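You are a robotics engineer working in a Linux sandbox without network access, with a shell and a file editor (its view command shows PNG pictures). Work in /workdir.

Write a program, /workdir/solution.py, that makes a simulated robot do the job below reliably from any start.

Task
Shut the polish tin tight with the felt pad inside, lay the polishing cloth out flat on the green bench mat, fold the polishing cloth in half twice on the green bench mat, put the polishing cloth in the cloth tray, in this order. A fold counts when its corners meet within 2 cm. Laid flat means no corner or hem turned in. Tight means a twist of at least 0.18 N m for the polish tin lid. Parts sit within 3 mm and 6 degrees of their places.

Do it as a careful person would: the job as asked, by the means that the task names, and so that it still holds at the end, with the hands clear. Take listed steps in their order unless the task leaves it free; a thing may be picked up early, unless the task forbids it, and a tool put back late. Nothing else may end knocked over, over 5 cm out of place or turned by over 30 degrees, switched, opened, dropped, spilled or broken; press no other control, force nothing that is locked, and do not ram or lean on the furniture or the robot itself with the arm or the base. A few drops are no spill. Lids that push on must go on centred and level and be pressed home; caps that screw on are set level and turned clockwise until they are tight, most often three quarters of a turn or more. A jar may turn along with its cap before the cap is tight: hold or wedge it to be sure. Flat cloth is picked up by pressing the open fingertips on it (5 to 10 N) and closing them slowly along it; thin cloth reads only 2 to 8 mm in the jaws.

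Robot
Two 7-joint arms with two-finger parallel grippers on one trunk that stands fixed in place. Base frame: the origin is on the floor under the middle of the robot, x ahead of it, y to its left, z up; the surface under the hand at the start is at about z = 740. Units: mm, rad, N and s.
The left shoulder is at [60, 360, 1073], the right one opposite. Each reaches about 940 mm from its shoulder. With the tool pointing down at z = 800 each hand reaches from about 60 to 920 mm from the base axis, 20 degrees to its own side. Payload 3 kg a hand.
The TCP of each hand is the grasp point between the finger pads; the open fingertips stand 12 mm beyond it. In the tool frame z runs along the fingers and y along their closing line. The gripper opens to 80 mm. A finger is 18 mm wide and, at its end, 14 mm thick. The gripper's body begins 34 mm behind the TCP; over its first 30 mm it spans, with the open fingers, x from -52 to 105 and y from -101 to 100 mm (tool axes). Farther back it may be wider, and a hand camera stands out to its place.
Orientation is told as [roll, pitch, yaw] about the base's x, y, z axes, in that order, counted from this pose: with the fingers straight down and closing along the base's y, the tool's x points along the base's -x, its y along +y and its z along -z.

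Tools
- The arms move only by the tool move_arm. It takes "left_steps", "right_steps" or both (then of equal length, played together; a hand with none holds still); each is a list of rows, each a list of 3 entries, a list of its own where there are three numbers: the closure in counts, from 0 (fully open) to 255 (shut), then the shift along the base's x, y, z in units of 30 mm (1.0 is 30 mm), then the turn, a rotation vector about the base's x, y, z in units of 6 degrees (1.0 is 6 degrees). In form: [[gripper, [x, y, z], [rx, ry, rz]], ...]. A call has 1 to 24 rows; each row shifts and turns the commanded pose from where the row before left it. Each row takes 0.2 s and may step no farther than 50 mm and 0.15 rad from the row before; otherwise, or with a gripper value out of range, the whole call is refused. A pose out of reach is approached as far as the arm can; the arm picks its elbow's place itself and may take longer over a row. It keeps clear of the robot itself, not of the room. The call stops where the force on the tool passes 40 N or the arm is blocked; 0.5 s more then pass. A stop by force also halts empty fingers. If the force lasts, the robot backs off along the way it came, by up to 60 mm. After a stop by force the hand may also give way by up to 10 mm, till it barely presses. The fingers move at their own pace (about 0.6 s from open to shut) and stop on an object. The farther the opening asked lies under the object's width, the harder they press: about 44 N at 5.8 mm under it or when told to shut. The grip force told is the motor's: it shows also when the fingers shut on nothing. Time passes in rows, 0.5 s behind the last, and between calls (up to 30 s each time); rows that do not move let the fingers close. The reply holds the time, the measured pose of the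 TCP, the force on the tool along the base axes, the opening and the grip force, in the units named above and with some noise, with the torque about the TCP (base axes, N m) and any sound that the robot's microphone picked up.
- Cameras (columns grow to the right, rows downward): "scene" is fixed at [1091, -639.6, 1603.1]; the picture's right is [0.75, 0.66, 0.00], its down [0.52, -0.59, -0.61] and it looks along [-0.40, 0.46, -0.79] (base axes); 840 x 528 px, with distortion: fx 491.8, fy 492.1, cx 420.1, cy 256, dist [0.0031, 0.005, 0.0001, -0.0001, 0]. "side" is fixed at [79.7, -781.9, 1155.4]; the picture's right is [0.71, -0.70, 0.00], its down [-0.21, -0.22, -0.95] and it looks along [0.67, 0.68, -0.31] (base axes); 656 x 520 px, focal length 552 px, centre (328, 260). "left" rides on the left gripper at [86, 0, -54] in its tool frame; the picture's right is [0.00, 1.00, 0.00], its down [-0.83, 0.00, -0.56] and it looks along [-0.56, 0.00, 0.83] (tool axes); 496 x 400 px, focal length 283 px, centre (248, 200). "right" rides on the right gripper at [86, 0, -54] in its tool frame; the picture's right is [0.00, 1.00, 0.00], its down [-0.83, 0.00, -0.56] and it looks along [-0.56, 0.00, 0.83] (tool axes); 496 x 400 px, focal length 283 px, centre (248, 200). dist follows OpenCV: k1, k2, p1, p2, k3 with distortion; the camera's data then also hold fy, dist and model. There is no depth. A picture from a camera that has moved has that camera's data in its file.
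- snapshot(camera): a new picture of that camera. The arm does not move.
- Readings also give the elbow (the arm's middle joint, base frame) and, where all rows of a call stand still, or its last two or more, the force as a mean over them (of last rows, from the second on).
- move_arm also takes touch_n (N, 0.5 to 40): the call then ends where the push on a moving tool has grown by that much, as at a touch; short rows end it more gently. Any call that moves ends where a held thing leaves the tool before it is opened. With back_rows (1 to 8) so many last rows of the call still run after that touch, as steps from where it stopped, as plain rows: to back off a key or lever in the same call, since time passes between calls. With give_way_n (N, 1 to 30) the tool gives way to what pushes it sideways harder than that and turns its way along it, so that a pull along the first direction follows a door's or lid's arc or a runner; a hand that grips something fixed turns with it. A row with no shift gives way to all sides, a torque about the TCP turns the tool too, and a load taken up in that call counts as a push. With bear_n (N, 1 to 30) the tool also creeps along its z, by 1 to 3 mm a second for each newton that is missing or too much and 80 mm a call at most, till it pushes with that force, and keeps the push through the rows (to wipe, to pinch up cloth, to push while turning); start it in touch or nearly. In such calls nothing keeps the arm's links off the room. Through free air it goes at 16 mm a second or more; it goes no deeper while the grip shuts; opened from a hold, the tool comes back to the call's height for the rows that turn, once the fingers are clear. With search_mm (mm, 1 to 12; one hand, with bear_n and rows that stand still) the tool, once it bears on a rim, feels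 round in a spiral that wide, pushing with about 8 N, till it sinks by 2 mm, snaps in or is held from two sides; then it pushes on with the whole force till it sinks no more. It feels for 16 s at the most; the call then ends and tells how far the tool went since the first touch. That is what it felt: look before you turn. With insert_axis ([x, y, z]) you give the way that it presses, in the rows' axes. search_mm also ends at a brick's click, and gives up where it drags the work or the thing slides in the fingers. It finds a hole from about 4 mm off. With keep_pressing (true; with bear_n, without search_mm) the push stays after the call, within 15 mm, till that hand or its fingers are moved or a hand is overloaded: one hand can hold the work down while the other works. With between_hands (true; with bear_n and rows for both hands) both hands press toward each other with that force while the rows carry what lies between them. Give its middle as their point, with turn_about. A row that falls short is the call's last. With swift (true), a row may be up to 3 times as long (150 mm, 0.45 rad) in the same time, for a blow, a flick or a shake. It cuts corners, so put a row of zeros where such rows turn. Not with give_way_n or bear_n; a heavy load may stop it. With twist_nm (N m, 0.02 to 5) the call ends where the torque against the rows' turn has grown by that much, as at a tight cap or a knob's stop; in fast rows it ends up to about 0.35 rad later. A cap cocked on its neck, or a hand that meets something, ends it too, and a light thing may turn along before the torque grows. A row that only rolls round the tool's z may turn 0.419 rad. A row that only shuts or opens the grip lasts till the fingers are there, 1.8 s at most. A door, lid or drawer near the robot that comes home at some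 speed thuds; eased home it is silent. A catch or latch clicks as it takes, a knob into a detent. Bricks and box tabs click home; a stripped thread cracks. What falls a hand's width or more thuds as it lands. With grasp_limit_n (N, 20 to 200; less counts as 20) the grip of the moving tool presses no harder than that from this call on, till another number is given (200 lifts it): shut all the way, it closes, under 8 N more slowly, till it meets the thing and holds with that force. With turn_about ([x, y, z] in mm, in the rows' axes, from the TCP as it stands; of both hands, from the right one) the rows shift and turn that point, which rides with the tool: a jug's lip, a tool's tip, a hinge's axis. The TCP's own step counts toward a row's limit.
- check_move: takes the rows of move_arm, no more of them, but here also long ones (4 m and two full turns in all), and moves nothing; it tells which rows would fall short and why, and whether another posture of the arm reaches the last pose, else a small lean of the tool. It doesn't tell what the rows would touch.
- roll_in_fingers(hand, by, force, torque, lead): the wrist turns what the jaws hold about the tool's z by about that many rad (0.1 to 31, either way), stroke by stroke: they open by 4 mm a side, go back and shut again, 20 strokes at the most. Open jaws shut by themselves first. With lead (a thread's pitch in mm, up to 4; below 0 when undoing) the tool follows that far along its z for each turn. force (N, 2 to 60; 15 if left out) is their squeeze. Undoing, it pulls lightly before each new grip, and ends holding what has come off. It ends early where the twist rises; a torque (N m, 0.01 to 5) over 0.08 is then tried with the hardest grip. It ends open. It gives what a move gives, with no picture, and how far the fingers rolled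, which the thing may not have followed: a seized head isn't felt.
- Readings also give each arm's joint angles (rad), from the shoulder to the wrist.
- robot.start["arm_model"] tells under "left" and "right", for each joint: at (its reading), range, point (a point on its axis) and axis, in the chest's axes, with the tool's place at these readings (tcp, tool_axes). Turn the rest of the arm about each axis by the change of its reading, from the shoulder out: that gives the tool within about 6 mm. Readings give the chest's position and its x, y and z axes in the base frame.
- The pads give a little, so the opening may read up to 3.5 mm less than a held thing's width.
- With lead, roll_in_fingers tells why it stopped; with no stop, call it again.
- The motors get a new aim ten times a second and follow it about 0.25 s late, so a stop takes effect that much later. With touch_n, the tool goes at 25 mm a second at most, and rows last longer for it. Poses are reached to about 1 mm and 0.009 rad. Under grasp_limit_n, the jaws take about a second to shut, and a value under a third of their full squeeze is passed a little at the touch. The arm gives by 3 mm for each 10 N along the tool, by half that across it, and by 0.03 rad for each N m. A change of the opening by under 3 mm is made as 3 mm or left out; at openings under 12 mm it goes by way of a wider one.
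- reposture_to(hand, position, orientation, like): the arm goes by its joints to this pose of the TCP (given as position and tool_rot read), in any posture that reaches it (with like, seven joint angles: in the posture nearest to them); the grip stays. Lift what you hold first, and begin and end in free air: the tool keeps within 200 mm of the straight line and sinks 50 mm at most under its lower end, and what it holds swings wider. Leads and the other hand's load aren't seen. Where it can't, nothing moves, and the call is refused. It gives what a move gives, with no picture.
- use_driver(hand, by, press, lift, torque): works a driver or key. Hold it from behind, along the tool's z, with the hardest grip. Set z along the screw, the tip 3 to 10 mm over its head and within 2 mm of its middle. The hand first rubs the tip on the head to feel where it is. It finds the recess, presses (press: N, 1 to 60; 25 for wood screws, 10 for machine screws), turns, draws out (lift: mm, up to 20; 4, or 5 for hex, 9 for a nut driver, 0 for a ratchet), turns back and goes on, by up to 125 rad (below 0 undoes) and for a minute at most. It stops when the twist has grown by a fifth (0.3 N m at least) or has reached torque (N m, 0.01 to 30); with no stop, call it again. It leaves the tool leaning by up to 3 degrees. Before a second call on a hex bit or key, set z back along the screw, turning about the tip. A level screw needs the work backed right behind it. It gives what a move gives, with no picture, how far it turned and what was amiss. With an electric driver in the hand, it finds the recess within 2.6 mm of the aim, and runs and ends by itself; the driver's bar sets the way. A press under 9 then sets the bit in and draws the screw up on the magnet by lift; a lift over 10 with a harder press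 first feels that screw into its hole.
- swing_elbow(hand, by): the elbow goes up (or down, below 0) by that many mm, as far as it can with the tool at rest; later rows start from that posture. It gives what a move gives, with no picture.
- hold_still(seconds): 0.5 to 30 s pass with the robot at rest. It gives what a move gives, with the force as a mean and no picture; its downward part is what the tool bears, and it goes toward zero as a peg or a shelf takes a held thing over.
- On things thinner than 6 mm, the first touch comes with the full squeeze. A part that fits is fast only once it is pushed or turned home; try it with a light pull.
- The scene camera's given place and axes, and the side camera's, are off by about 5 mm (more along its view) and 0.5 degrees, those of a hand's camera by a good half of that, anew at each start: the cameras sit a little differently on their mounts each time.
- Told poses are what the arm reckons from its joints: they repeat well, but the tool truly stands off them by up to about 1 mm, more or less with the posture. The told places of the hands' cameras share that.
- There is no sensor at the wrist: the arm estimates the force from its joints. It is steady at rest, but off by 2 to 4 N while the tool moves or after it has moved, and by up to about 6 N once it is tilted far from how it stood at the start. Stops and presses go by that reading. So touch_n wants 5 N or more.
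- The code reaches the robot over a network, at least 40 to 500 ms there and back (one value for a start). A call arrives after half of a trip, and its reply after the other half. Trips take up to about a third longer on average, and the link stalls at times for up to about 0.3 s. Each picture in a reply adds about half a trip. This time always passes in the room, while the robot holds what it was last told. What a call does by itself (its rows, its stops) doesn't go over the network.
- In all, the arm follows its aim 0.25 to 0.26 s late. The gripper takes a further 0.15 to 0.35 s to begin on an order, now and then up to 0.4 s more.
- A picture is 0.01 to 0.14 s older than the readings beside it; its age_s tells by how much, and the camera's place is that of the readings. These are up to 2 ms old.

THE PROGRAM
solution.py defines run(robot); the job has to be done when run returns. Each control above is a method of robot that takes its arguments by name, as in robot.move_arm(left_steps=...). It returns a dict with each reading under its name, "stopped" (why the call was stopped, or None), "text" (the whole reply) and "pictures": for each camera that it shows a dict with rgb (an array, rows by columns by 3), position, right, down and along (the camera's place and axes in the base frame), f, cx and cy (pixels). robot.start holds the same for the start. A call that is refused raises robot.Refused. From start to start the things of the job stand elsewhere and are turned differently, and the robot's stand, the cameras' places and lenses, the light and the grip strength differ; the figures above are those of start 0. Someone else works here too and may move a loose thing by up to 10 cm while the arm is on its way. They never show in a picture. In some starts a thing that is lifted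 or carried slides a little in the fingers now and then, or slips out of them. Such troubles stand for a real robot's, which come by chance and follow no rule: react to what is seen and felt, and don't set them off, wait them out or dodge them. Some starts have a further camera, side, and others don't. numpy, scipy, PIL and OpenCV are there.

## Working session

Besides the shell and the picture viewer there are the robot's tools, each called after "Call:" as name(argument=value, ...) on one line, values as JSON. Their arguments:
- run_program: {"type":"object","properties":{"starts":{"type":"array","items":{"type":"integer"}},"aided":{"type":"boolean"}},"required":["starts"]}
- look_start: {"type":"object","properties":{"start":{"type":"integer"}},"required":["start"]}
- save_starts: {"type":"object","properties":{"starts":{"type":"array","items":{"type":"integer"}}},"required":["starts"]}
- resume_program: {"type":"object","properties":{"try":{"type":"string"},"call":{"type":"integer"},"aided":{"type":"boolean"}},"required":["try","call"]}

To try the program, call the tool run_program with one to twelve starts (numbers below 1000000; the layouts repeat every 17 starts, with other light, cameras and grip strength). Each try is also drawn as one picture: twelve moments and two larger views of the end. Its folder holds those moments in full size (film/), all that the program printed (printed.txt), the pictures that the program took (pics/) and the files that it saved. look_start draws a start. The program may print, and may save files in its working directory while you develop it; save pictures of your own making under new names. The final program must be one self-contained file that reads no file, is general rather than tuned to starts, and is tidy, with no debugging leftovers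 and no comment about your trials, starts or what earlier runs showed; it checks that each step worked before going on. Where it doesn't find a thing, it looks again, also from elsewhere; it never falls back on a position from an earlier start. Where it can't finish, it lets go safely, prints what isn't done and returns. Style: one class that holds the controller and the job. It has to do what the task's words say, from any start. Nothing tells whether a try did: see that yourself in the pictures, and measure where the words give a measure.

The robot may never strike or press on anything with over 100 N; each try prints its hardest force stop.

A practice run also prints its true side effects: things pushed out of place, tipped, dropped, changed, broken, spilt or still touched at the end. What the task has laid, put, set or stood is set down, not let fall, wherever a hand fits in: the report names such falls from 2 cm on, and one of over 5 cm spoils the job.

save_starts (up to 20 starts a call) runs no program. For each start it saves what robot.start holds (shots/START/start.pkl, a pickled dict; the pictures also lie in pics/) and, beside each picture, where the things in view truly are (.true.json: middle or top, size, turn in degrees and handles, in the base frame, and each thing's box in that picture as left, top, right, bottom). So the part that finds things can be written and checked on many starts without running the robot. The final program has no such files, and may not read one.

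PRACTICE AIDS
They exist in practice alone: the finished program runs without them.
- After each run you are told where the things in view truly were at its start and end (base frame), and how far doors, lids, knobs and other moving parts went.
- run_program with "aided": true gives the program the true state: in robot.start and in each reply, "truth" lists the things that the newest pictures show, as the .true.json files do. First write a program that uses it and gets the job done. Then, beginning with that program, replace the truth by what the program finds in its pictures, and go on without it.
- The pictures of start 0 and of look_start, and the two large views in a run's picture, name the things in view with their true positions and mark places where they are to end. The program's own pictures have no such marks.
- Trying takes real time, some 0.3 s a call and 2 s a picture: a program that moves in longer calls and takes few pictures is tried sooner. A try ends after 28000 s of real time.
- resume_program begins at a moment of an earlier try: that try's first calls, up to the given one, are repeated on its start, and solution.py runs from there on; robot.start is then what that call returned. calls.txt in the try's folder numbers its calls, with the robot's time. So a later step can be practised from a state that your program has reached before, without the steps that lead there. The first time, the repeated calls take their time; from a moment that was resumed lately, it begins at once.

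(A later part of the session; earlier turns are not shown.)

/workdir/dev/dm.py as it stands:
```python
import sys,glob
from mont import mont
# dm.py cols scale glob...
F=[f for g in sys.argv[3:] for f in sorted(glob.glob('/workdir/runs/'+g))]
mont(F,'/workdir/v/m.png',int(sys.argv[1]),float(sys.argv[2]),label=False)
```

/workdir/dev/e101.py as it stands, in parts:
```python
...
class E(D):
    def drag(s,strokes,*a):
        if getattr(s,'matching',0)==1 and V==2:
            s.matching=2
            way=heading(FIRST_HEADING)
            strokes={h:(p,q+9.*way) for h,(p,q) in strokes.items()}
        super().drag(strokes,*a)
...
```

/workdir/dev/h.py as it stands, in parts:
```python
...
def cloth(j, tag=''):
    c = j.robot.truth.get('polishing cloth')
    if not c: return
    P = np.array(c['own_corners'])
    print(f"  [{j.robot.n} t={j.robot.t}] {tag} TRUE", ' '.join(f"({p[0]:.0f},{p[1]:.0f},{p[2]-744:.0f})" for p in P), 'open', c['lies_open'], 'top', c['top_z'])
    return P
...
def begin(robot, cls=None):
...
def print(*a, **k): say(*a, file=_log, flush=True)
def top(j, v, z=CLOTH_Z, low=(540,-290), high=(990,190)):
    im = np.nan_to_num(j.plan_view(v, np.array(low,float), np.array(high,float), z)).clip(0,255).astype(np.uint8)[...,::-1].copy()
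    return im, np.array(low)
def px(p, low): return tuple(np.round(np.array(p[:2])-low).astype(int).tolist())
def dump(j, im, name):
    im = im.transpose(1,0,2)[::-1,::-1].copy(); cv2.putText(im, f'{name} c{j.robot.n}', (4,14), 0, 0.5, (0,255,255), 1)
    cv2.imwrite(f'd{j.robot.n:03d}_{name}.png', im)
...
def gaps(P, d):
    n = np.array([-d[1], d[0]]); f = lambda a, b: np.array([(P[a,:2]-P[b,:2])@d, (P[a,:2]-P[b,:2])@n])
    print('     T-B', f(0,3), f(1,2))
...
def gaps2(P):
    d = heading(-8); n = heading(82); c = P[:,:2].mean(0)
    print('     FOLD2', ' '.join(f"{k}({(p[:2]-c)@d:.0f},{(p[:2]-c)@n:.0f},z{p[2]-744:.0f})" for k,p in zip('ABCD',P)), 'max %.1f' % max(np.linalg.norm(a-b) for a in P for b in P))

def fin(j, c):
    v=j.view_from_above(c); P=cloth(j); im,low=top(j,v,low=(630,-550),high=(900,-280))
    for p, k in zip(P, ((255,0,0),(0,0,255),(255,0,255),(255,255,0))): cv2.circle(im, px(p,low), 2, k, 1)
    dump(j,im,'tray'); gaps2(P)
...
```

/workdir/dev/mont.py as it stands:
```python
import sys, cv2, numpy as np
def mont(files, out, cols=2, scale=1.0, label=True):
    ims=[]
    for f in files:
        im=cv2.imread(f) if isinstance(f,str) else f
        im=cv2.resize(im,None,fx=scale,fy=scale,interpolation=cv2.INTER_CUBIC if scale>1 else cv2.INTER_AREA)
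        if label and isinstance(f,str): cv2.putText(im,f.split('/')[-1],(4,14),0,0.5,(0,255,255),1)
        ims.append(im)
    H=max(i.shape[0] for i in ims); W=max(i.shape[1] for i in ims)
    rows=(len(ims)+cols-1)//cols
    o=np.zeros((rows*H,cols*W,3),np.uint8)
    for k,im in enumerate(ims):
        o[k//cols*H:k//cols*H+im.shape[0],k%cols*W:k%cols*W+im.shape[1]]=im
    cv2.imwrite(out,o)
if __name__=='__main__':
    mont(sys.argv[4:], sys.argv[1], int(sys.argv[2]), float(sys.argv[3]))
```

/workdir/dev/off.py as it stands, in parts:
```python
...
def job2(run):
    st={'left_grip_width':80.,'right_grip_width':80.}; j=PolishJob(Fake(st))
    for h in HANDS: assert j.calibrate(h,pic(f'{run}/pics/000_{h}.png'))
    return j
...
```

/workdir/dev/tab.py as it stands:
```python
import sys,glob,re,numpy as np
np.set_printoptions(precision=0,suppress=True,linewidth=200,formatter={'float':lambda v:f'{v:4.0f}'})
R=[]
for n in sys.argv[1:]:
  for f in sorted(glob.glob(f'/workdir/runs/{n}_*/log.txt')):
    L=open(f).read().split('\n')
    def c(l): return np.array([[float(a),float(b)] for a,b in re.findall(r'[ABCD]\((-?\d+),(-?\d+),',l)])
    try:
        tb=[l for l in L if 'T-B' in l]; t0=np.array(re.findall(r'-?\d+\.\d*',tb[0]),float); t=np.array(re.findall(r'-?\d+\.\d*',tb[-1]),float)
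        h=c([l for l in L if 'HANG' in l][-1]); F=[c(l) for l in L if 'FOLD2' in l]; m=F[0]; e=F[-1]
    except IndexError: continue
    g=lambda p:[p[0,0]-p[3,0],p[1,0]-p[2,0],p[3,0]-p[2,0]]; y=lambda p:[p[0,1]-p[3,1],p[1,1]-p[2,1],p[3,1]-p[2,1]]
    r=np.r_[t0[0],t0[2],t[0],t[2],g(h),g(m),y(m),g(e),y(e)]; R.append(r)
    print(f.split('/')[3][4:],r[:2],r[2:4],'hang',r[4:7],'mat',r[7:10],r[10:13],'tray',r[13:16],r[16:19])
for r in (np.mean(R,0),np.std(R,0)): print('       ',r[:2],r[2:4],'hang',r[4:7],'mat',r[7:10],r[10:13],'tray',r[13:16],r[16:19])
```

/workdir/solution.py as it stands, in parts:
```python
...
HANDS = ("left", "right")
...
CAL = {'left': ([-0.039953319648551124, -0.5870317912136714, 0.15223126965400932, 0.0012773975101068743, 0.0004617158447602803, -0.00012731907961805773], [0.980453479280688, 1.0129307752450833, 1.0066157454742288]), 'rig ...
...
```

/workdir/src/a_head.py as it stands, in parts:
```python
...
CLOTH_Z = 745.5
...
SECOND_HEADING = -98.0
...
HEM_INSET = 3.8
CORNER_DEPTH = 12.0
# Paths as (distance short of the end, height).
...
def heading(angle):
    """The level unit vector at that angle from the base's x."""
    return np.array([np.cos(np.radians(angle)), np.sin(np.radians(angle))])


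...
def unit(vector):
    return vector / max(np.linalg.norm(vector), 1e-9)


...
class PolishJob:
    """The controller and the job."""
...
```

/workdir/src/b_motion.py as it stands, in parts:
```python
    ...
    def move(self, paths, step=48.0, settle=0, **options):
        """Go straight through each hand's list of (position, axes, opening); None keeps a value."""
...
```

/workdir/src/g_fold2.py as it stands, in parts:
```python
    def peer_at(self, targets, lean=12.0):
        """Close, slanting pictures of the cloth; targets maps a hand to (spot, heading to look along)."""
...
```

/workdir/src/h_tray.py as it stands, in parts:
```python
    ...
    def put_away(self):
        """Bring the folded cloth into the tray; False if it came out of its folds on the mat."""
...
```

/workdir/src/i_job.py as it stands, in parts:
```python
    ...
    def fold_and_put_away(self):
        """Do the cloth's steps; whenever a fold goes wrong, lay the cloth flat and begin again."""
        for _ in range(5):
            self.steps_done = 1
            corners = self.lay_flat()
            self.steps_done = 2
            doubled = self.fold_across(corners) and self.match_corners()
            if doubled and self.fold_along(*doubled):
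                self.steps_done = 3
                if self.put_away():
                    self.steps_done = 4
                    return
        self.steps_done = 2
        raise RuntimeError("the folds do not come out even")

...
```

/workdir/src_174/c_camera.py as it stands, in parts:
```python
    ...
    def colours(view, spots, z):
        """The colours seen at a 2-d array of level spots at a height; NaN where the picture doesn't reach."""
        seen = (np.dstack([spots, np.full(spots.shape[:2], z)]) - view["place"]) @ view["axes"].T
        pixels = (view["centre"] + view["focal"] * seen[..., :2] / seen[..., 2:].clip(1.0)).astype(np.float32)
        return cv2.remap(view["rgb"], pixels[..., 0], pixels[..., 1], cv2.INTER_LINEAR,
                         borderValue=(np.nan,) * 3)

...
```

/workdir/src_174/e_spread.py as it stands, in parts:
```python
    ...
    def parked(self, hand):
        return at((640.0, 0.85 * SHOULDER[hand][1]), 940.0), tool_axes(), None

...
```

```bash
cd /workdir/dev; grep -l "even" e*.py len*.py; for f in $(grep -l "even_up" e*.py | tail -2); do echo "== $f"; cat $f; done; cat len2.py; cat off.py
```

```text
e87.py
e89.py
import glob,re,numpy as np,cv2,sys
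np.set_printoptions(precision=1,suppress=True,linewidth=200)
def c(l): return np.array([[float(a),float(b)] for a,b in re.findall(r'[ABCD]\((-?\d+),(-?\d+),',l)])
hd=lambda a:np.array([np.cos(np.radians(a)),np.sin(np.radians(a))])
def meas(o):
    angle=(cv2.minAreaRect(o)[2]+55)%90-55; way,side=hd(angle),hd(angle+90); u,v=o@way,o@side
    out=[]
    for sgn in (-1,1):
        tip=o[(v+sgn*u).argmax()]; band=(sgn*(u-u.mean())>40)&(np.abs(tip@side-v-14)<9); out.append((sgn*u[band]).max())
    rows=[np.ptp(u[np.abs(v.max()-v-d)<1]) for d in range(8,34,2)]
    return angle,sum(out),max(rows),np.ptp(u[v>v.max()-30]),np.ptp(u)
for kind in ('fold2','tray'):
  R=[]
  for n in sys.argv[1:]:
    for r in sorted(glob.glob(f'/workdir/runs/{n}_*')):
        F=[l for l in open(r+'/log.txt') if 'FOLD2' in l]; I=sorted(glob.glob(r+f'/d*_{kind}.png'))
        if not I or (kind=='tray' and n<'170'): continue
        k=0 if kind=='fold2' else -1
        P=c(F[k]); im=cv2.imread(I[k])[::-1,::-1].transpose(1,0,2)[...,::-1].astype(float)
        red,g,b=np.moveaxis(im,-1,0); m=((red>1.02*g)&(b<0.85*g))|(im.max(2)>250)&(im.min(2)<5); m[:,-20:]=0
        m=cv2.medianBlur(m.astype(np.uint8),3); o=max(cv2.findContours(m,0,1)[0],key=cv2.contourArea)[:,0].astype(np.float32)
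        M=meas(o); x=P@hd(M[0]+8)
        R.append([x[2:].max()-x[:2].min(),x[0]-x[2],x[1]-x[3],x[0]-x[1],*M,float(F[k].split()[-1])])
  R=np.array(R); R=R[np.argsort(R[:,0])]; print(R[len(R)//3*(kind=='fold2'):]); print(np.corrcoef(R.T)[0].round(2))
import sys,pickle,glob,time; sys.path.insert(0,'/workdir/dev')
import numpy as np, cv2
from mont import mont
exec(''.join(open(f).read() for f in sorted(glob.glob('/workdir/src/[a-y]_*.py'))))
class Fake:
    def __init__(s,start): s.start=start
    def snapshot(s,camera): return {'pictures':{camera:s.pic}}
def job(run):
    st=pickle.load(open(run+'/start.pkl','rb')); r=Fake(st); j=PolishJob(r)
    for h in HANDS: assert j.calibrate(h,st['pictures'][h])
    return j
def view(j,run,tag,h):
    d=pickle.load(open(f'{run}/{tag}.pkl','rb')); j.robot.pic=d['pic']; T=d['truth']; T=T['things'] if isinstance(T,dict) else T
    return j.look(h), {x['name']:x for x in T}
import json,re,os
def pic(f):
    p=json.load(open(f[:-4]+'.json')); p['rgb']=cv2.imread(f)[...,::-1].copy(); return p
def job2(run):
    st={'left_grip_width':80.,'right_grip_width':80.}; j=PolishJob(Fake(st))
    for h in HANDS: assert j.calibrate(h,pic(f'{run}/pics/000_{h}.png'))
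    return j
def look(j,f):
    j.robot.pic=pic(f); return j.look('left' if 'left' in os.path.basename(f) else 'right')
```

```bash
cd /workdir/dev; python dm.py 6 1.0 "181_*/d*_fold2.png" "180_*/d*_fold2.png"
```

```text
(no output)
```

View /workdir/v/m.png

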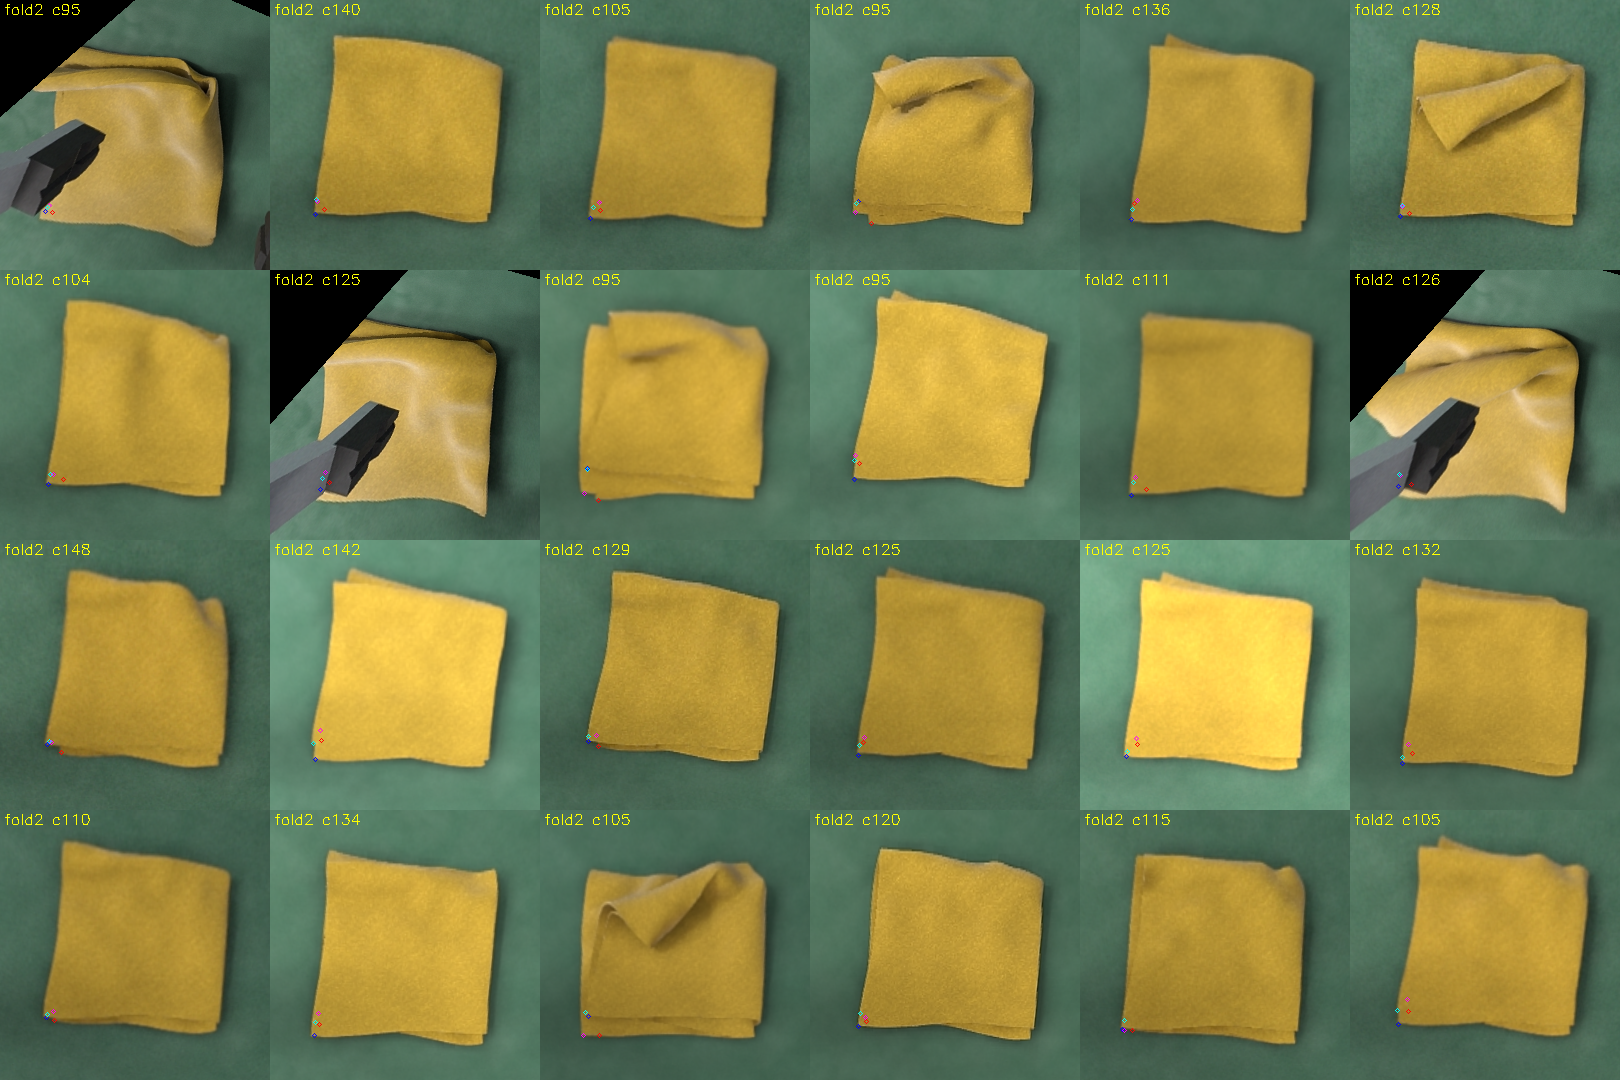

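```bash
cd /workdir/runs; for s in 1035 1041 1045 1037; do echo == $s; grep -n -A22 ' edges' 181_start$s/log.txt | tail -24 | cut -c1-230; done; cat ../dev/e89.py
```

```text
== 1035
53:  edges [ -8.3  12.8 -10.6  15.5]
54-  lack [ 9.7 12.9] [760.9 760.8]
55-  lack [0.7 7. ] [760.4 758.4]
56-  lack [1.1 2.3] [760.  758.3]
57-  lack [-0.3 -0.2] [759.9 758.2]
58-  pinched [4.2, 2.1]
59-PULL [17.8 16.3 14.4 20. ]
60-  [129] HANG A(3,21,z33) B(3,-11,z35) C(6,-1,z30) D(11,8,z32)
61-  lack [7.7 4.8] [763.4 764.1]
62-  lack [3.6 4.7] [760.7 761.4]
63-  lack [-0.   1.1] [760.5 760.3]
64-  [140 t=280.5]  TRUE (620,-31,6) (625,-40,1) (633,-33,3) (635,-32,4) open 0.27 top 776.0
65-     FOLD2 A(-9,2,z6) B(-2,-6,z1) C(5,2,z3) D(6,3,z4) max 15.2
66-  rect [175.5 179.4] 1.0
67-  margin -267.0
68-   stage before [-15.   1.] [-8. -7.] [2. 1.]
69-  tray [ 647. -533.  883. -298.] angle -5.9743194580078125
70-  lack [5.5] [761.]
71-  lack [5.5] [758.]
72-  lack [1.3] [756.5]
73-  [150] stop=stopped in row 4 (right hand): the force on the tool passed  ('r', [765.4, -207.4, 756.8], [-1.2, -0.8, 1.3], 2.1) stops so far: 2, the hardest at 40 N
74-  raked 2.1 [ 765.2 -207.6  760.2]
75-   stage squeezed [-15.   1.] [-8. -7.] [2. 0.]
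== 1041
47:  edges [-5.2 11.  -7.6 15.2]
48-  lack [10.2 13.3] [761.  760.6]
49-  lack [1.7 7.4] [760.2 758.9]
50-  lack [ 0.1 -0.7] [759.8 758.8]
51-  pinched [3.8, 1.9]
52-PULL [18.4 16.6 16.2 21.3]
53-  [113] HANG A(-5,14,z32) B(5,-13,z34) C(9,-6,z30) D(5,7,z31)
54-  lack [7.7 8.8] [764.2 764.7]
55-  lack [6.1 5.7] [760.9 760.3]
56-  lack [-1.6  0.4] [760.5 760. ]
57-  lack [-0.5  0.3] [760.5 760. ]
58-  [124] stop=None ('l', [612.8, -187.4, 816.8], [1.3, -0.4, -0.9], 30.4) ('r', [747.7, -210.3, 824.9], [0.6, -0.5, 0.0], 79.4) left hand OOR: row 1 (row 1: the arm would meet the other arm; short by 13.0 mm and 0.017 rad) | sto
59-  [125 t=269.1]  TRUE (615,-36,6) (622,-45,2) (632,-41,2) (626,-38,4) open 0.25 top 776.0
60-     FOLD2 A(-9,3,z6) B(-1,-5,z2) C(8,0,z2) D(2,2,z4) max 18.2
61-  rect [174.6 180.2] 0.98
62-  margin -263.0
63-   stage before [-11.   2.] [-10.  -4.] [-6.  3.]
64-  tray [ 644. -532.  880. -298.] angle -4.398712158203125
65-  lack [6.1] [760.7]
66-  lack [4.9] [757.3]
67-  lack [1.] [756.5]
68-  [135] stop=stopped in row 4 (right hand): the force on the tool passed  ('r', [759.0, -203.3, 756.8], [0.6, 0.3, 2.2], 45.4) stops so far: 2, the hardest at 40 N
69-  raked 3.8 [ 759.4 -203.7  760.7]
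== 1045
46:  edges [-7.1 13.2 -9.2 15.8]
47-  lack [ 9.1 13.3] [761.3 761.1]
48-  lack [0.4 7.9] [760.6 758. ]
49-  lack [ 2.2 -0.3] [760.8 757.9]
50-  lack [-1.8 -0.4] [760.7 757.9]
51-  lack [-0.4  0.4] [760.7 757.9]
52-  [111] stop=stopped in row 1 (left hand): the force on the tool passed i ('l', [640.5, -21.6, 761.1], [1.4, -1.6, 0.7], 3.9) ('r', [786.6, -68.3, 758.1], [-2.3, 0.4, 4.4], 2.1) stops so far: 1, the hardest at 40 N
53-  pinched [3.9, 2.1]
54-PULL [19.8 17.5 17.5 22. ]
55-  [115] HANG A(1,18,z35) B(1,-18,z39) C(7,-7,z31) D(13,0,z32)
56-  lack [7.5 5.9] [763.1 764. ]
57-  lack [4.9 7.1] [761.1 760.8]
58-  lack [-0.2  1.1] [760.8 759.1]
59-  [125] stop=None ('l', [614.5, -187.7, 818.2], [0.1, -1.6, 0.6], 29.9) ('r', [751.0, -211.9, 826.1], [2.3, -0.4, -0.3], 79.8) left hand OOR: row 1 (row 1: the arm would meet the other arm; short by 13.0 mm and 0.017 rad) | sto
60-  [126 t=278.0]  TRUE (618,-34,5) (620,-47,2) (629,-36,2) (630,-35,3) open 0.26 top 776.0
61-     FOLD2 A(-7,3,z5) B(-3,-10,z2) C(4,3,z2) D(5,4,z3) max 15.7
62-  rect [175.  175.5] 0.97
63-  margin -264.0
64-   stage before [-12.   1.] [ -9. -11.] [1. 1.]
65-  tray [ 646. -534.  883. -298.] angle -5.297050476074219
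66-  lack [4.8] [760.6]
67-  lack [5.3] [757.6]
68-  lack [0.9] [756.3]
== 1037
34:  edges [ -8.2  12.  -10.1  15.8]
35-  lack [11.  12.5] [760.7 761. ]
36-  lack [1.3 7.1] [760.2 758.3]
37-  lack [-0.7  1.2] [760.2 758.2]
38-  pinched [6.4, 1.7]
39-PULL [15.2 13.  13.2 16.6]
40-  [83] HANG A(2,15,z33) B(-13,-20,z40) C(-9,-8,z27) D(1,11,z28)
41-  lack [7.8 4. ] [763.6 764.2]
42-  lack [4.3 4. ] [761.4 761.7]
43-  lack [-0.7  2. ] [761.1 760.5]
44-  lack [-0.7  1.2] [761.1 760.2]
45-  [95 t=180.0]  TRUE (633,-34,7) (611,-47,1) (622,-31,1) (631,-32,3) open 0.23 top 788.0
46-     FOLD2 A(8,3,z7) B(-12,-13,z1) C(-3,5,z1) D(6,5,z3) max 26.2
47-  rect [167.2 177.9] 0.91
48-  margin -266.0
49-   stage before [ 2. -2.] [-11. -16.] [ 9. -1.]
50-  tray [ 646. -531.  884. -296.] angle -0.7440567016601562
51-  lack [5.] [761.]
52-  lack [4.6] [758.2]
53-  lack [1.1] [757.7]
54-  raked 3.6 [ 757.6 -193.9  760.7]
55-   stage squeezed [-1. -4.] [-12. -14.] [10. -1.]
56-   stage arrived [-8. -2.] [-18.  -8.] [25. -4.]
def T(j): return np.array(j.robot.truth['polishing cloth']['own_corners'])
EVEN=1
class D(Dev):
    def top_corner(s,*a):
        r=super().top_corner(*a); gaps2(T(s)); return r
    def draw_into_tray(s,o,t):
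        super().draw_into_tray(o,t); fin(s,t.mean(0))
def run(robot):
    j = begin(robot, D); j.mat=np.array([[552,-267],[979,168.]])
    if EVEN:
        o=j.find("cloth","yellow",CLOTH_Z+3,np.array([700,-120.]),80.); print(j.even_top_layer(o))
    fin2(j); print(j.put_away())
```

```bash
cd /workdir; grep -l even_top src_*/* runs/*/solution.py | tail -3; f=$(grep -l even_top runs/*/solution.py | tail -1); grep -n -A45 "def top_corner" $f | cut -c1-170; cd dev; python tab.py 171 172 173 174 176 177 2>/dev/null | cut -c1-140
```

```text
runs/169_start139/solution.py
runs/169_start140/solution.py
runs/169_start141/solution.py
878:    def top_corner(self, tip, ways):
879-        """The corner of the box round all layers at a tip, and how far along the ways the top layer's lies from it."""
880-        view = self.peer_at({"right": (tip, ways.sum(0))}, PLEAN)["right"]
881-        grid = np.dstack(np.meshgrid(np.arange(-35.0, 30.0, 0.5), np.arange(-35.0, 30.0, 0.5)))
882-        cloth = self.painted(self.colours(view, tip + grid @ ways, PACKET_Z), "yellow")
883-        cloth = cv2.medianBlur(cloth.astype(np.uint8), 5) > 0
884-        if not cloth.any():
885-            raise Unfinished("the folded cloth's corners are not seen")
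886-        box = tip + grid[cloth].min(0) @ ways
887-        down = self.top_edge(view, box + 32.0 * ways[0], ways[1])[0]
888-        along = self.top_edge(view, box + (down + 14.0) * ways[1], ways[0])[0]
889-        down, slant = self.top_edge(view, box + (along + 14.0) * ways[0], ways[1])
890-        return box, np.array([along, down - 14.0 * slant])
891-
892-    def even_top_layer(self, outline):
893-        """Slide the top layer of the twice folded cloth till its corner lies just inside the other three."""
894-        outward = self.spine_of(outline)[1]
895-        ways = np.array([heading(bearing(outward) + 90.0), outward])
896-        tip = outline[(outline @ ways.sum(0)).argmin()].astype(float)
897-        for _ in range(NTRY):
898-            tip, gap = self.top_corner(tip, ways)
899-            miss = np.array(AIM) - gap
900-            if gap[0] < 3.5:
901-                miss[0] = BLIND + 0.3 * max(-miss[1], 0.0)
902-            print("  top gap", gap, "miss", miss)
903-            if abs(miss[0]) < TOL[0] and miss[1] > -TOL[1]:
904-                return True
905-            miss[1] = min(miss[1], 0.0)
906-            start = tip + (gap + [PX if miss[0] > 0 else 22.0, PY]) @ ways
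907-            self.drag({"right": (start, start + (miss + 3.5 * unit(miss)) @ ways)})
908-        return False
909-
910-    # ------------------------------------------------------- putting the cloth away
911-
912-    def rake(self, spot, outward, opening):
913-        """Gather all layers at a folded edge: the inner finger stays put while the outer one sweeps the edge in."""
914-        axes = tool_axes(bearing(outward) + 90.0, 5.0, bearing(-outward))
915-        place = spot - (opening / 2 - 6.0) * outward - FINGERTIP * axes[:2, 2]
916-        self.move({"left": [self.parked("left")], "right": [(at(place, 830.0), axes, opening)]})
917-        self.move({"right": [(at(place, MAT_Z + 22.0), axes, opening)]}, step=25.0)
918-        sweep = [(gap, at(-2.0 * outward, 0.0), STILL) for gap in (*np.arange(opening - 4.0, 11.0, -4.0), 0.0)]
919-        self.play({"right": [(opening, STILL, STILL)] * 7 + sweep + [(0.0, STILL, STILL)]},
920-                  bear_n=8.0, insert_axis=[0, 0, -1], grasp_limit_n=200)
921-        self.play({"right": [(0.0, STILL, STILL)] + [(0.0, [0, 0, 2.0], STILL)] * 2 + [(0.0, STILL, STILL)] * 3})
922-        print("  raked", self.width("right"), self.position("right"))
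923-        return 1.2 < self.width("right") < 16.0
start154 [  -5   -3] [  -5   -2] hang [  -7   -5   -6] mat [  -9   -7   -6] [   1   -6   -2] tray [ -10  -14   -8] [  -3   -6   -2]
start155 [  -2   -4] [  -5   -4] hang [  -6   -7   -7] mat [ -12   -6   -5] [  -1   -5    1] tray [ -14  -13    7] [  -6   -2   -2]
start156 [  -6   -5] [  -5   -5] hang [ -11   -8    1] mat [ -15   -9   -2] [  -1   -3    2] tray [ -13  -15    0] [  -7   -2    2]
start157 [  -4   -4] [  -7   -4] hang [  -5   -6   -2] mat [ -10   -8   -1] [  -3   -5    0] tray [ -11  -11   -1] [ -10   -6    0]
start158 [  -5   -7] [  -4   -7] hang [   4   -5  -10] mat [  -2   -8   -5] [   3   -1    1] tray [  -5   -9   -7] [  -3   -5    0]
start159 [  -5   -5] [  -4   -5] hang [  -2    2   -2] mat [  -6   -2   -4] [   0   -4   -2] tray [ -14   -6    2] [ -12   -3   -7]
start160 [  -3   -8] [  -7   -8] hang [  -3   -9   -3] mat [  -1   -7   -2] [   1   -6    1] tray [  -6  -10    6] [  -5   -4    0]
start161 [  -2   -4] [  -5   -4] hang [  -9    4   22] mat [ -11   -1   16] [   3   -6   -3] tray [ -18  -10   20] [  -2   -4   -1]
start162 [  -6   -4] [  -5   -5] hang [  -4   -1   -1] mat [  -5   -1   -1] [   1   -3   -3] tray [  -5   -5    3] [  -4   -4   -2]
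start163 [  -4   -5] [  -4   -5] hang [  -7    2    0] mat [  -6   -5   -8] [  -2   -8   -3] tray [  -8  -11   -7] [  -6   -1   -1]
start164 [  -6   -7] [  -5   -7] hang [   3   -5   -8] mat [  -3   -7   -5] [  -1   -3    2] tray [  -7  -11   -3] [  -7   -5    0]
start165 [  -6   -6] [  -8   -4] hang [ -11  -11  -14] mat [ -13  -11   -8] [  -4  -10    1] tray [ -11  -13    2] [ -11  -13   -2]
        [  -4   -5] [  -5   -5] hang [  -5   -4   -2] mat [  -8   -6   -3] [  -0   -5   -0] tray [ -10  -11    1] [  -6   -5   -1]
        [   1    1] [   1    1] hang [   5    5    9] mat [   4    3    6] [   2    2    2] tray [   4    3    7] [   3    3    2]
```

```bash
cd /workdir/dev; cat > len3.py <<'E'
import glob,re,numpy as np,cv2,sys
np.set_printoptions(precision=1,suppress=True,linewidth=200)
def c(l): return np.array([[float(a),float(b)] for a,b in re.findall(r'[ABCD]\((-?\d+),(-?\d+),',l)])
hd=lambda a:np.array([np.cos(np.radians(a)),np.sin(np.radians(a))])
R=[]
for n in sys.argv[1:]:
    for r in sorted(glob.glob(f'/workdir/runs/{n}_*')):
        F=[l for l in open(r+'/log.txt') if 'FOLD2' in l]; I=sorted(glob.glob(r+f'/d*_fold2.png'))
        if not I or not F: continue
        P=c(F[0]); Q=c(F[-1]); im=cv2.imread(I[0])[::-1,::-1].transpose(1,0,2)[...,::-1].astype(float)
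        if (im.sum(2)==0).mean()>0.02 or float(F[0].split()[-1])>50: continue
        red,g,b=np.moveaxis(im,-1,0); m=((red>1.02*g)&(b<0.85*g))|(im.max(2)>250)&(im.min(2)<5); m[:,-20:]=0
        m=cv2.medianBlur(m.astype(np.uint8),3); o=max(cv2.findContours(m,0,1)[0],key=cv2.contourArea)[:,0].astype(np.float32)
        angle=(cv2.minAreaRect(o)[2]+55)%90-55; way,side=hd(angle),hd(angle+90); u,v=o@way,o@side
        x=P[:,0]; y=Q[:,0]
        R.append([int(n),int(r.split('start')[1]),x[0]-x[1],x[3]-x[2],x[0]-x[3],x[1]-x[2],np.ptp(u[v>v.max()-35]),np.ptp(u),np.ptp(v),cv2.contourArea(o)/169.5**2*100,angle,float(F[0].split()[-1]),y[0]-y[1],y[3]-y[2],float(F[-1].split()[-1])])
R=np.array(R); R=R[np.argsort(R[:,2])]; print('run start A-B D-C A-D B-C len35 len wid area ang max | tray A-B D-C max'); print('\n'.join(' '.join(f'{v:5.0f}' for v in r) for r in R))
E
python len3.py 170 172 178 180 181; ls ../runs | cut -c1-3 | uniq -c | tail -14 | tr '\n' ' '
```

```text
run start A-B D-C A-D B-C len35 len wid area ang max | tray A-B D-C max
  178  1003   -28   -16     2    14   195   195   180   108    -0    30   -22   -12    22
  180  1018   -19   -14   -15   -10   193   193   179   105    -8    29   -17   -13    30
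  181  1043   -17    -5   -19    -7   191   191   176   102    -9    24   -11    -6    24
  178  1002   -16   -10     9    15   187   187   176   105    -6    26   -11   -12    20
  181  1038   -16    -9   -10    -3   189   189   176   101    -5    20   -21   -15    28
  180  1020   -14    -9   -10    -5   188   188   176   103    -6    19   -10    -8    20
  180  1028   -14   -13   -13   -12   191   191   178   105    -7    27   -13   -13    32
  180  1021   -13   -14    -5    -6   186   186   177   103    -6    21   -24   -17    33
  180  1024   -12   -10   -13   -11   186   186   176   104    -5    23    -5    -8    19
  180  1022   -11   -13    -6    -8   185   185   177   105    -5    20   -18   -18    36
  172   155   -11    -5   -12    -6   184   184   177   101    -5    17     6     7    19
  172   165   -10    -8   -13   -11   185   185   179   104    -5    22     4     2    19
  172   163    -9    -8    -6    -5   182   182   179   104    -4    15    -4    -7    17
  181  1036    -9    -6   -11    -8   183   183   177   102    -5    19    -5    -3    16
  172   156    -8    -2   -15    -9   182   182   177   103    -5    17     2     0    17
  172   154    -8    -6    -9    -7   183   183   175   101    -8    15    -4    -8    20
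  178  1009    -8    -6   -13   -11   184   184   175   100    -8    21    -5    -4    18
  172   159    -8    -4    -6    -2   179   179   176   102    -4    10    -6     2    22
  181  1044    -8    -5   -13   -10   181   181   177   102    -3    19    -1    -7    21
  181  1040    -7    -1   -10    -4   186   186   178   103    -5    17    -1    -1    14
  181  1035    -7     1   -15    -7   180   182   177   102    -6    15    -4     0    16
  180  1026    -6     3   -13    -4   179   180   176   101    -5    13    -6    10    18
  178  1011    -5    -5    -9    -9   180   180   178   103    -6    13     2    -2    16
  178  1006    -5     4   -16    -7   178   181   179   104    -5    17    -4     3    20
  178  1008    -5     5   -10     0   179   181   175   100    -7    11     3     7    14
  170   148    -5    -5    -7    -7   177   177   176   102    -5    12    -6    -6    16
  172   162    -5    -1    -5    -1   178   183   176   103    -6     7     3     3     8
  181  1039    -4     1   -11    -6   177   177   176    99    -5    11    -4     0    14
  170   145    -4     1   -13    -8   179   180   178   103    -4    13     5     9    21
  172   157    -3    -1   -10    -8   176   176   179   101    -8    12    -1    -1    16
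  172   164    -1    -5    -3    -7   179   180   177   102    -4     9     1    -3    12
  170   153     0    -8    -4   -12   180   181   176   103    -6    13    -3   -11    18
  170   150     0    -2    -7    -9   178   179   176   102    -5    10     3    -4    17
  180  1027     0    10    -9     1   179   181   177   106    -5    13   -10    10    29
  172   158     1    -5    -2    -8   179   182   176   101    -7     8    -3    -7    13
  180  1023     2    -4    -3    -9   181   181   177   102    -7    10    -3    -2    25
  178  1001     3    14    -9     2   179   179   182   103    -6    16     8    17    24
  178  1010     3     0    -7   -10   186   186   178   101    -9    15     2    -1    19
  170   152     3    10   -16    -9   184   186   178   106    -6    20     0     9    18
  170   146     3   -10    -7   -20   180   181   175   102    -5    24     2   -14    24
  170   142     4    -6    -1   -11   180   180   176   102    -6    12     8    -6    18
  172   160     4    -2    -1    -7   179   179   180   101    -5    10    10     6    17
  180  1019     4    -2    -5   -11   179   179   176   101    -9    14     6     4    21
  180  1017     6     0    -3    -9   185   185   178   103    -7    17     3     1    16
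  172   161     6    16   -11    -1   185   185   176   103    -9    17    12    20    30
  170   147     8    -2    -3   -13   185   185   179   105    -6    16     7    -1    17
  170   149     8    -3    -8   -19   182   183   178   103    -5    21     8    -5    26
  178  1005    12     4    20    12   180   189   182   107    -2    26    12     6    28
  170   151    15     4    -6   -17   178   181   180   103    -3    27    27    15    35
  180  1025    17    23    -4     2   166   175   184   103    -1    27    29    33    46
  178  1007    17    -3     7   -13   188   190   185   106    -8    37    22    -5    37
  170   144    19     0     2   -17   186   186   178   105    -2    22    15    -1    20
  181  1037    20     9     2    -9   168   168   179    94    -0    26    34    24    44
  170   143    24    19    -4    -9   198   199   177   107    -6    29    13    19    31
  181  1042    30    24     1    -5   189   192   185   111    -3    34    33    31    40
     12 168      12 169      12 170      12 171      12 172       1 173       1 174      12 175       1 176       1 177      12 178       1 179      12 180      12 181 
```

```bash
cd /workdir; cp -r src src_181; python - <<'E'
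import re
p='src/a_head.py'; s=open(p).read()
s=s.replace('CORNER_DEPTH = 12.0','CORNER_DEPTH = 8.0\nPACKET_LENGTH = 174.0')
open(p,'w').write(s)
p='src/g_fold2.py'; s=open(p).read()
s=s.rstrip('\n')+'''
        self.move({"left": [self.parked("left")]})

    def even_up(self):
        """Slide the top of the twice folded cloth along its open side till its corner lies on the bottom one."""
        for attempt in range(4):
            outline, tips = self.folded_corners(heading(SECOND_HEADING + 90.0))
            inward = unit(tips[1] + tips[2] - tips[0] - tips[3])
            way = np.array([-inward[1], inward[0]])
            length = np.ptp(outline[outline @ inward < (outline @ inward).min() + 35.0] @ way)
            view = self.peer_at({"left": (tips[0], way + inward)})["left"]
            gap = self.layer_edges(view, tips[0] + 30.0 * inward, way, 26.0, 45.0)[1]
            miss = gap - 3.5 if gap else min(PACKET_LENGTH - length, 0.0)
            print("  even", "length", length, "gap", gap, "miss", miss)
            if abs(miss) < 7.0 + 2.0 * attempt:
                return
            start = tips[0] + 25.0 * inward + way * (gap + 20.0 if gap else length - 30.0)
            self.drag({"left": (start, start - way * (miss + np.sign(miss)))})
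'''
open(p,'w').write(s)
p='src/i_job.py'; s=open(p).read()
s=s.replace('''                self.steps_done = 3
''','''                self.even_up()
                self.steps_done = 3
''')
open(p,'w').write(s)
E
cat > dev/ev.py <<'E'
class Ev(Dev):
    def folded_corners(s,way):
        o,t=PolishJob.folded_corners(s,way); P=cloth(s,'folded')
        if P is not None and np.linalg.norm(P[0]-P[1])<100:
            gaps2(P); im,low=top(s,s.va,low=(565,-255),high=(835,15))
            for p, k in zip(P, ((255,0,0),(0,0,255),(255,0,255),(255,255,0))): cv2.circle(im, px(p,low), 2, k, 1)
            dump(s,im,'even')
        elif P is not None: gaps(P,way)
        return o,t
    def layer_edges(s,view,spot,inward,length,widest=25.0):
        r=super().layer_edges(view,spot,inward,length,widest)
        if widest==45.0:
            g=np.dstack(np.meshgrid(np.arange(-45,45,1/3),np.arange(60,-30,-1/3)))
            im=np.nan_to_num(s.colours(view,spot+g[...,:1]*np.array([inward[1],-inward[0]])+g[...,1:]*inward,CLOTH_Z)).clip(0,255).astype(np.uint8)[...,::-1].copy()
            cv2.line(im,(96,int((60-r[0]-r[1])*3)),(110,int((60-r[0]-r[1])*3)),(0,0,255),1)
            cv2.putText(im,f'c{s.robot.n} {r[1]}',(4,14),0,0.5,(255,0,0),1); cv2.imwrite(f'd{s.robot.n:03d}_evpeer.png',im)
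        return r
    def draw_into_tray(s,o,t,w):
        super().draw_into_tray(o,t,w); fin(s,t.mean(0))
    def centre_in_tray(s,o,t):
        super().centre_in_tray(o,t); fin(s,t.mean(0))
E
cat dev/ev.py > dev/e104.py; cat >> dev/e104.py <<'E'
def run(robot):
    j = begin(robot, Ev); j.mat=np.array([[552,-267],[979,168.]])
    j.move({"left": [j.parked("left")]}); j.even_up(); print(j.put_away())
E
for s in 181_start1037 181_start1042 181_start1043 180_start1018; do echo $s; grep -n FOLD2 -B1 runs/$s/log.txt | head -2 | cut -c1-100; done; sed -n 92,97p runs/181_start1037/calls.txt | cut -c1-150; cd dev; ./m2.sh e104.py 1037
```

```text
181_start1037
45-  [95 t=180.0]  TRUE (633,-34,7) (611,-47,1) (622,-31,1) (631,-32,3) open 0.23 top 788.0
46:     FOLD2 A(8,3,z7) B(-12,-13,z1) C(-3,5,z1) D(6,5,z3) max 26.2
181_start1042
45-  [95 t=179.2]  TRUE (636,-33,6) (604,-44,1) (611,-30,2) (635,-33,4) open 0.28 top 787.0
46:     FOLD2 A(14,4,z6) B(-16,-11,z1) C(-11,3,z2) D(13,4,z4) max 34.2
181_start1043
45-  [95 t=184.6]  TRUE (625,-30,4) (641,-35,2) (649,-31,3) (644,-30,4) open 0.27 top 772.0
46:     FOLD2 A(-15,-1,z4) B(2,-3,z2) C(9,2,z3) D(4,2,z4) max 24.0
180_start1018
63-  [142 t=276.7]  TRUE (615,-31,2) (634,-37,1) (644,-36,2) (631,-29,2) open 0.27 top 771.0
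64:     FOLD2 A(-16,0,z2) B(3,-3,z1) C(13,-1,z2) D(-1,4,z2) max 29.4
92 173.4 s move_arm
93 174.6 s move_arm
94 180.0 s move_arm
95 180.1 s snapshot
96 182.2 s move_arm
97 182.3 s snapshot
```

```bash
cd /workdir/dev; cat > m3.sh <<'E'
#!/bin/bash
# m3.sh exp.py run:call ... (calibrations keyed by the time of that call)
cd /workdir/dev; X=$1; shift
cat /workdir/src/[a-y]_*.py h.py > /workdir/solution.py
python - "$@" >> /workdir/solution.py <<'P'
import sys
from off import *
C={}
for a in sys.argv[1:]:
    r,c=a.split(':'); r='/workdir/runs/'+r; j=job2(r); t=float(open(r+'/calls.txt').read().split('\n')[int(c)-1].split()[1])
    C[t]={h:(j.mount[h].tolist(),j.white[h].tolist()) for h in HANDS}
print('CALS =',C)
print("_b=begin\ndef begin(robot,cls=None):\n    global CAL\n    CAL=CALS[min(CALS,key=lambda t:abs(t-robot.start['time']))]\n    return _b(robot,cls)")
P
cat $X >> /workdir/solution.py
E
chmod +x m3.sh; ./m3.sh e104.py 181_start1037:93 181_start1042:93 181_start1043:93 180_start1018:140; grep -o "CALS.*" ../solution.py | cut -c1-100; for s in 181_start1037 181_start1042 181_start1043; do sed -n 93p ../runs/$s/calls.txt; done; sed -n 140p ../runs/180_start1018/calls.txt
```

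```text
CALS = {174.6: {'left': ([1.7725792364202166, 1.8038271657461364, -2.859556607540325, 0.000207420296
CALS[min(CALS,key=lambda t:abs(t-robot.start['time']))]
93 174.6 s move_arm
93 174.2 s move_arm
93 179.2 s move_arm
140 271.7 s move_arm
```

Call:
resume_program(try="181_start1042", call=93, aided=true)

```text
start 1042: the program ran to its end; ended at 249 s after 37 calls; force stops 1, the hardest at 40 N; side effects: none; picture: runs/182_start1042/film.png
truly, at the start (base frame, mm): polish tin middle [634.0, 258.0, 760.0], turned -80.0 degrees; felt pad middle [857.0, 350.0, 746.0], turned -60.0 degrees; polish tin lid middle [848.0, 232.0, 746.0], turned -92.0 degrees; polishing cloth middle [765.0, -29.0, 759.0], its own corners [[660.0, 30.0, 745.0], [696.0, -147.0, 745.0], [853.0, -96.0, 745.0], [822.0, 88.0, 745.0]], 33% lying open; green bench mat top [765.0, -50.0, 744.0], turned -90.0 degrees; cloth tray top [765.0, -415.0, 744.0], turned -90.0 degrees; cloth tray middle [765.0, -415.0, 755.0], turned -90.0 degrees
truly, at the end (base frame, mm): polish tin middle [634.0, 258.0, 760.0], turned -80.0 degrees; felt pad middle [857.0, 350.0, 746.0], turned -60.0 degrees; polish tin lid middle [848.0, 232.0, 746.0], turned -92.0 degrees; polishing cloth middle [761.0, -417.0, 749.0], its own corners [[702.0, -332.0, 751.0], [667.0, -336.0, 746.0], [675.0, -327.0, 746.0], [707.0, -329.0, 749.0]], 30% lying open; green bench mat top [765.0, -50.0, 744.0], turned -90.0 degrees; cloth tray top [765.0, -415.0, 744.0], turned -90.0 degrees; cloth tray middle [765.0, -415.0, 755.0], turned -90.0 degrees
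```

Call:
resume_program(try="181_start1043", call=93, aided=true)

```text
start 1043: the program ran to its end; ended at 269 s after 52 calls; force stops 1, the hardest at 40 N; side effects: none; picture: runs/183_start1043/film.png
truly, at the start (base frame, mm): polish tin middle [665.0, 236.0, 760.0], turned -109.0 degrees; felt pad middle [769.0, 316.0, 746.0], turned -82.0 degrees; polish tin lid middle [804.0, 225.0, 746.0], turned -89.0 degrees; polishing cloth middle [765.0, -29.0, 759.0], its own corners [[660.0, 30.0, 745.0], [696.0, -147.0, 745.0], [853.0, -96.0, 745.0], [822.0, 88.0, 745.0]], 33% lying open; green bench mat top [765.0, -50.0, 744.0], turned -90.0 degrees; cloth tray top [765.0, -415.0, 744.0], turned -90.0 degrees; cloth tray middle [765.0, -415.0, 755.0], turned -90.0 degrees
truly, at the end (base frame, mm): polish tin middle [665.0, 236.0, 760.0], turned -109.0 degrees; felt pad middle [769.0, 316.0, 746.0], turned -82.0 degrees; polish tin lid middle [804.0, 225.0, 746.0], turned -89.0 degrees; polishing cloth middle [763.0, -416.0, 749.0], its own corners [[677.0, -332.0, 750.0], [675.0, -342.0, 746.0], [683.0, -337.0, 747.0], [694.0, -329.0, 749.0]], 26% lying open; green bench mat top [765.0, -50.0, 744.0], turned -90.0 degrees; cloth tray top [765.0, -415.0, 744.0], turned -90.0 degrees; cloth tray middle [765.0, -415.0, 755.0], turned -90.0 degrees
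```

```bash
cd /workdir/runs; for r in 182_* 183_*; do echo == $r; grep -E "FOLD2|even|stop=|raked|True|False" $r/log.txt | cut -c1-150; done; cd ../dev; python dm.py 7 0.85 "182_*/d*.png" "183_*/d*.png"
```

```text
== 182_start1042
     FOLD2 A(14,4,z6) B(-16,-11,z1) C(-11,3,z2) D(13,4,z4) max 34.2
  even length 180.54933080144235 gap 5.75 miss 2.25
  [15] stop=stopped in row 4 (right hand): the force on the tool passed  ('r', [762.8, -199.4, 757.0], [0.0, 1.9, -0.4], 47.6) stops so far: 1, the ha
  raked 4.8 [ 763.1 -198.8  760.7]
     FOLD2 A(14,-1,z7) B(-21,-5,z2) C(-13,3,z2) D(20,2,z5) max 41.1
     FOLD2 A(14,1,z7) B(-20,-8,z2) C(-13,2,z2) D(19,5,z5) max 40.7
True
== 183_start1043
     FOLD2 A(-15,-1,z4) B(2,-3,z2) C(9,2,z3) D(4,2,z4) max 24.0
  even length 190.49498672244874 gap 0.0 miss -16.494986722448743
     FOLD2 A(-12,2,z4) B(-1,-5,z2) C(6,-0,z3) D(7,3,z4) max 19.1
  even length 183.76580810666792 gap 0.0 miss -9.765808106667919
     FOLD2 A(-7,6,z4) B(-7,-9,z2) C(1,-4,z3) D(13,6,z4) max 24.3
  even length 177.43607414928067 gap 0.0 miss -3.436074149280671
  [30] stop=stopped in row 4 (right hand): the force on the tool passed  ('r', [768.5, -210.3, 756.6], [-0.4, 0.3, -0.7], 42.9) stops so far: 1, the h
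  raked 3.3 [ 769.  -211.3  760.1]
     FOLD2 A(-5,4,z6) B(-9,-6,z2) C(0,-3,z3) D(13,4,z5) max 24.2
     FOLD2 A(-6,2,z6) B(-6,-8,z2) C(1,-2,z3) D(11,8,z5) max 23.2
True
```

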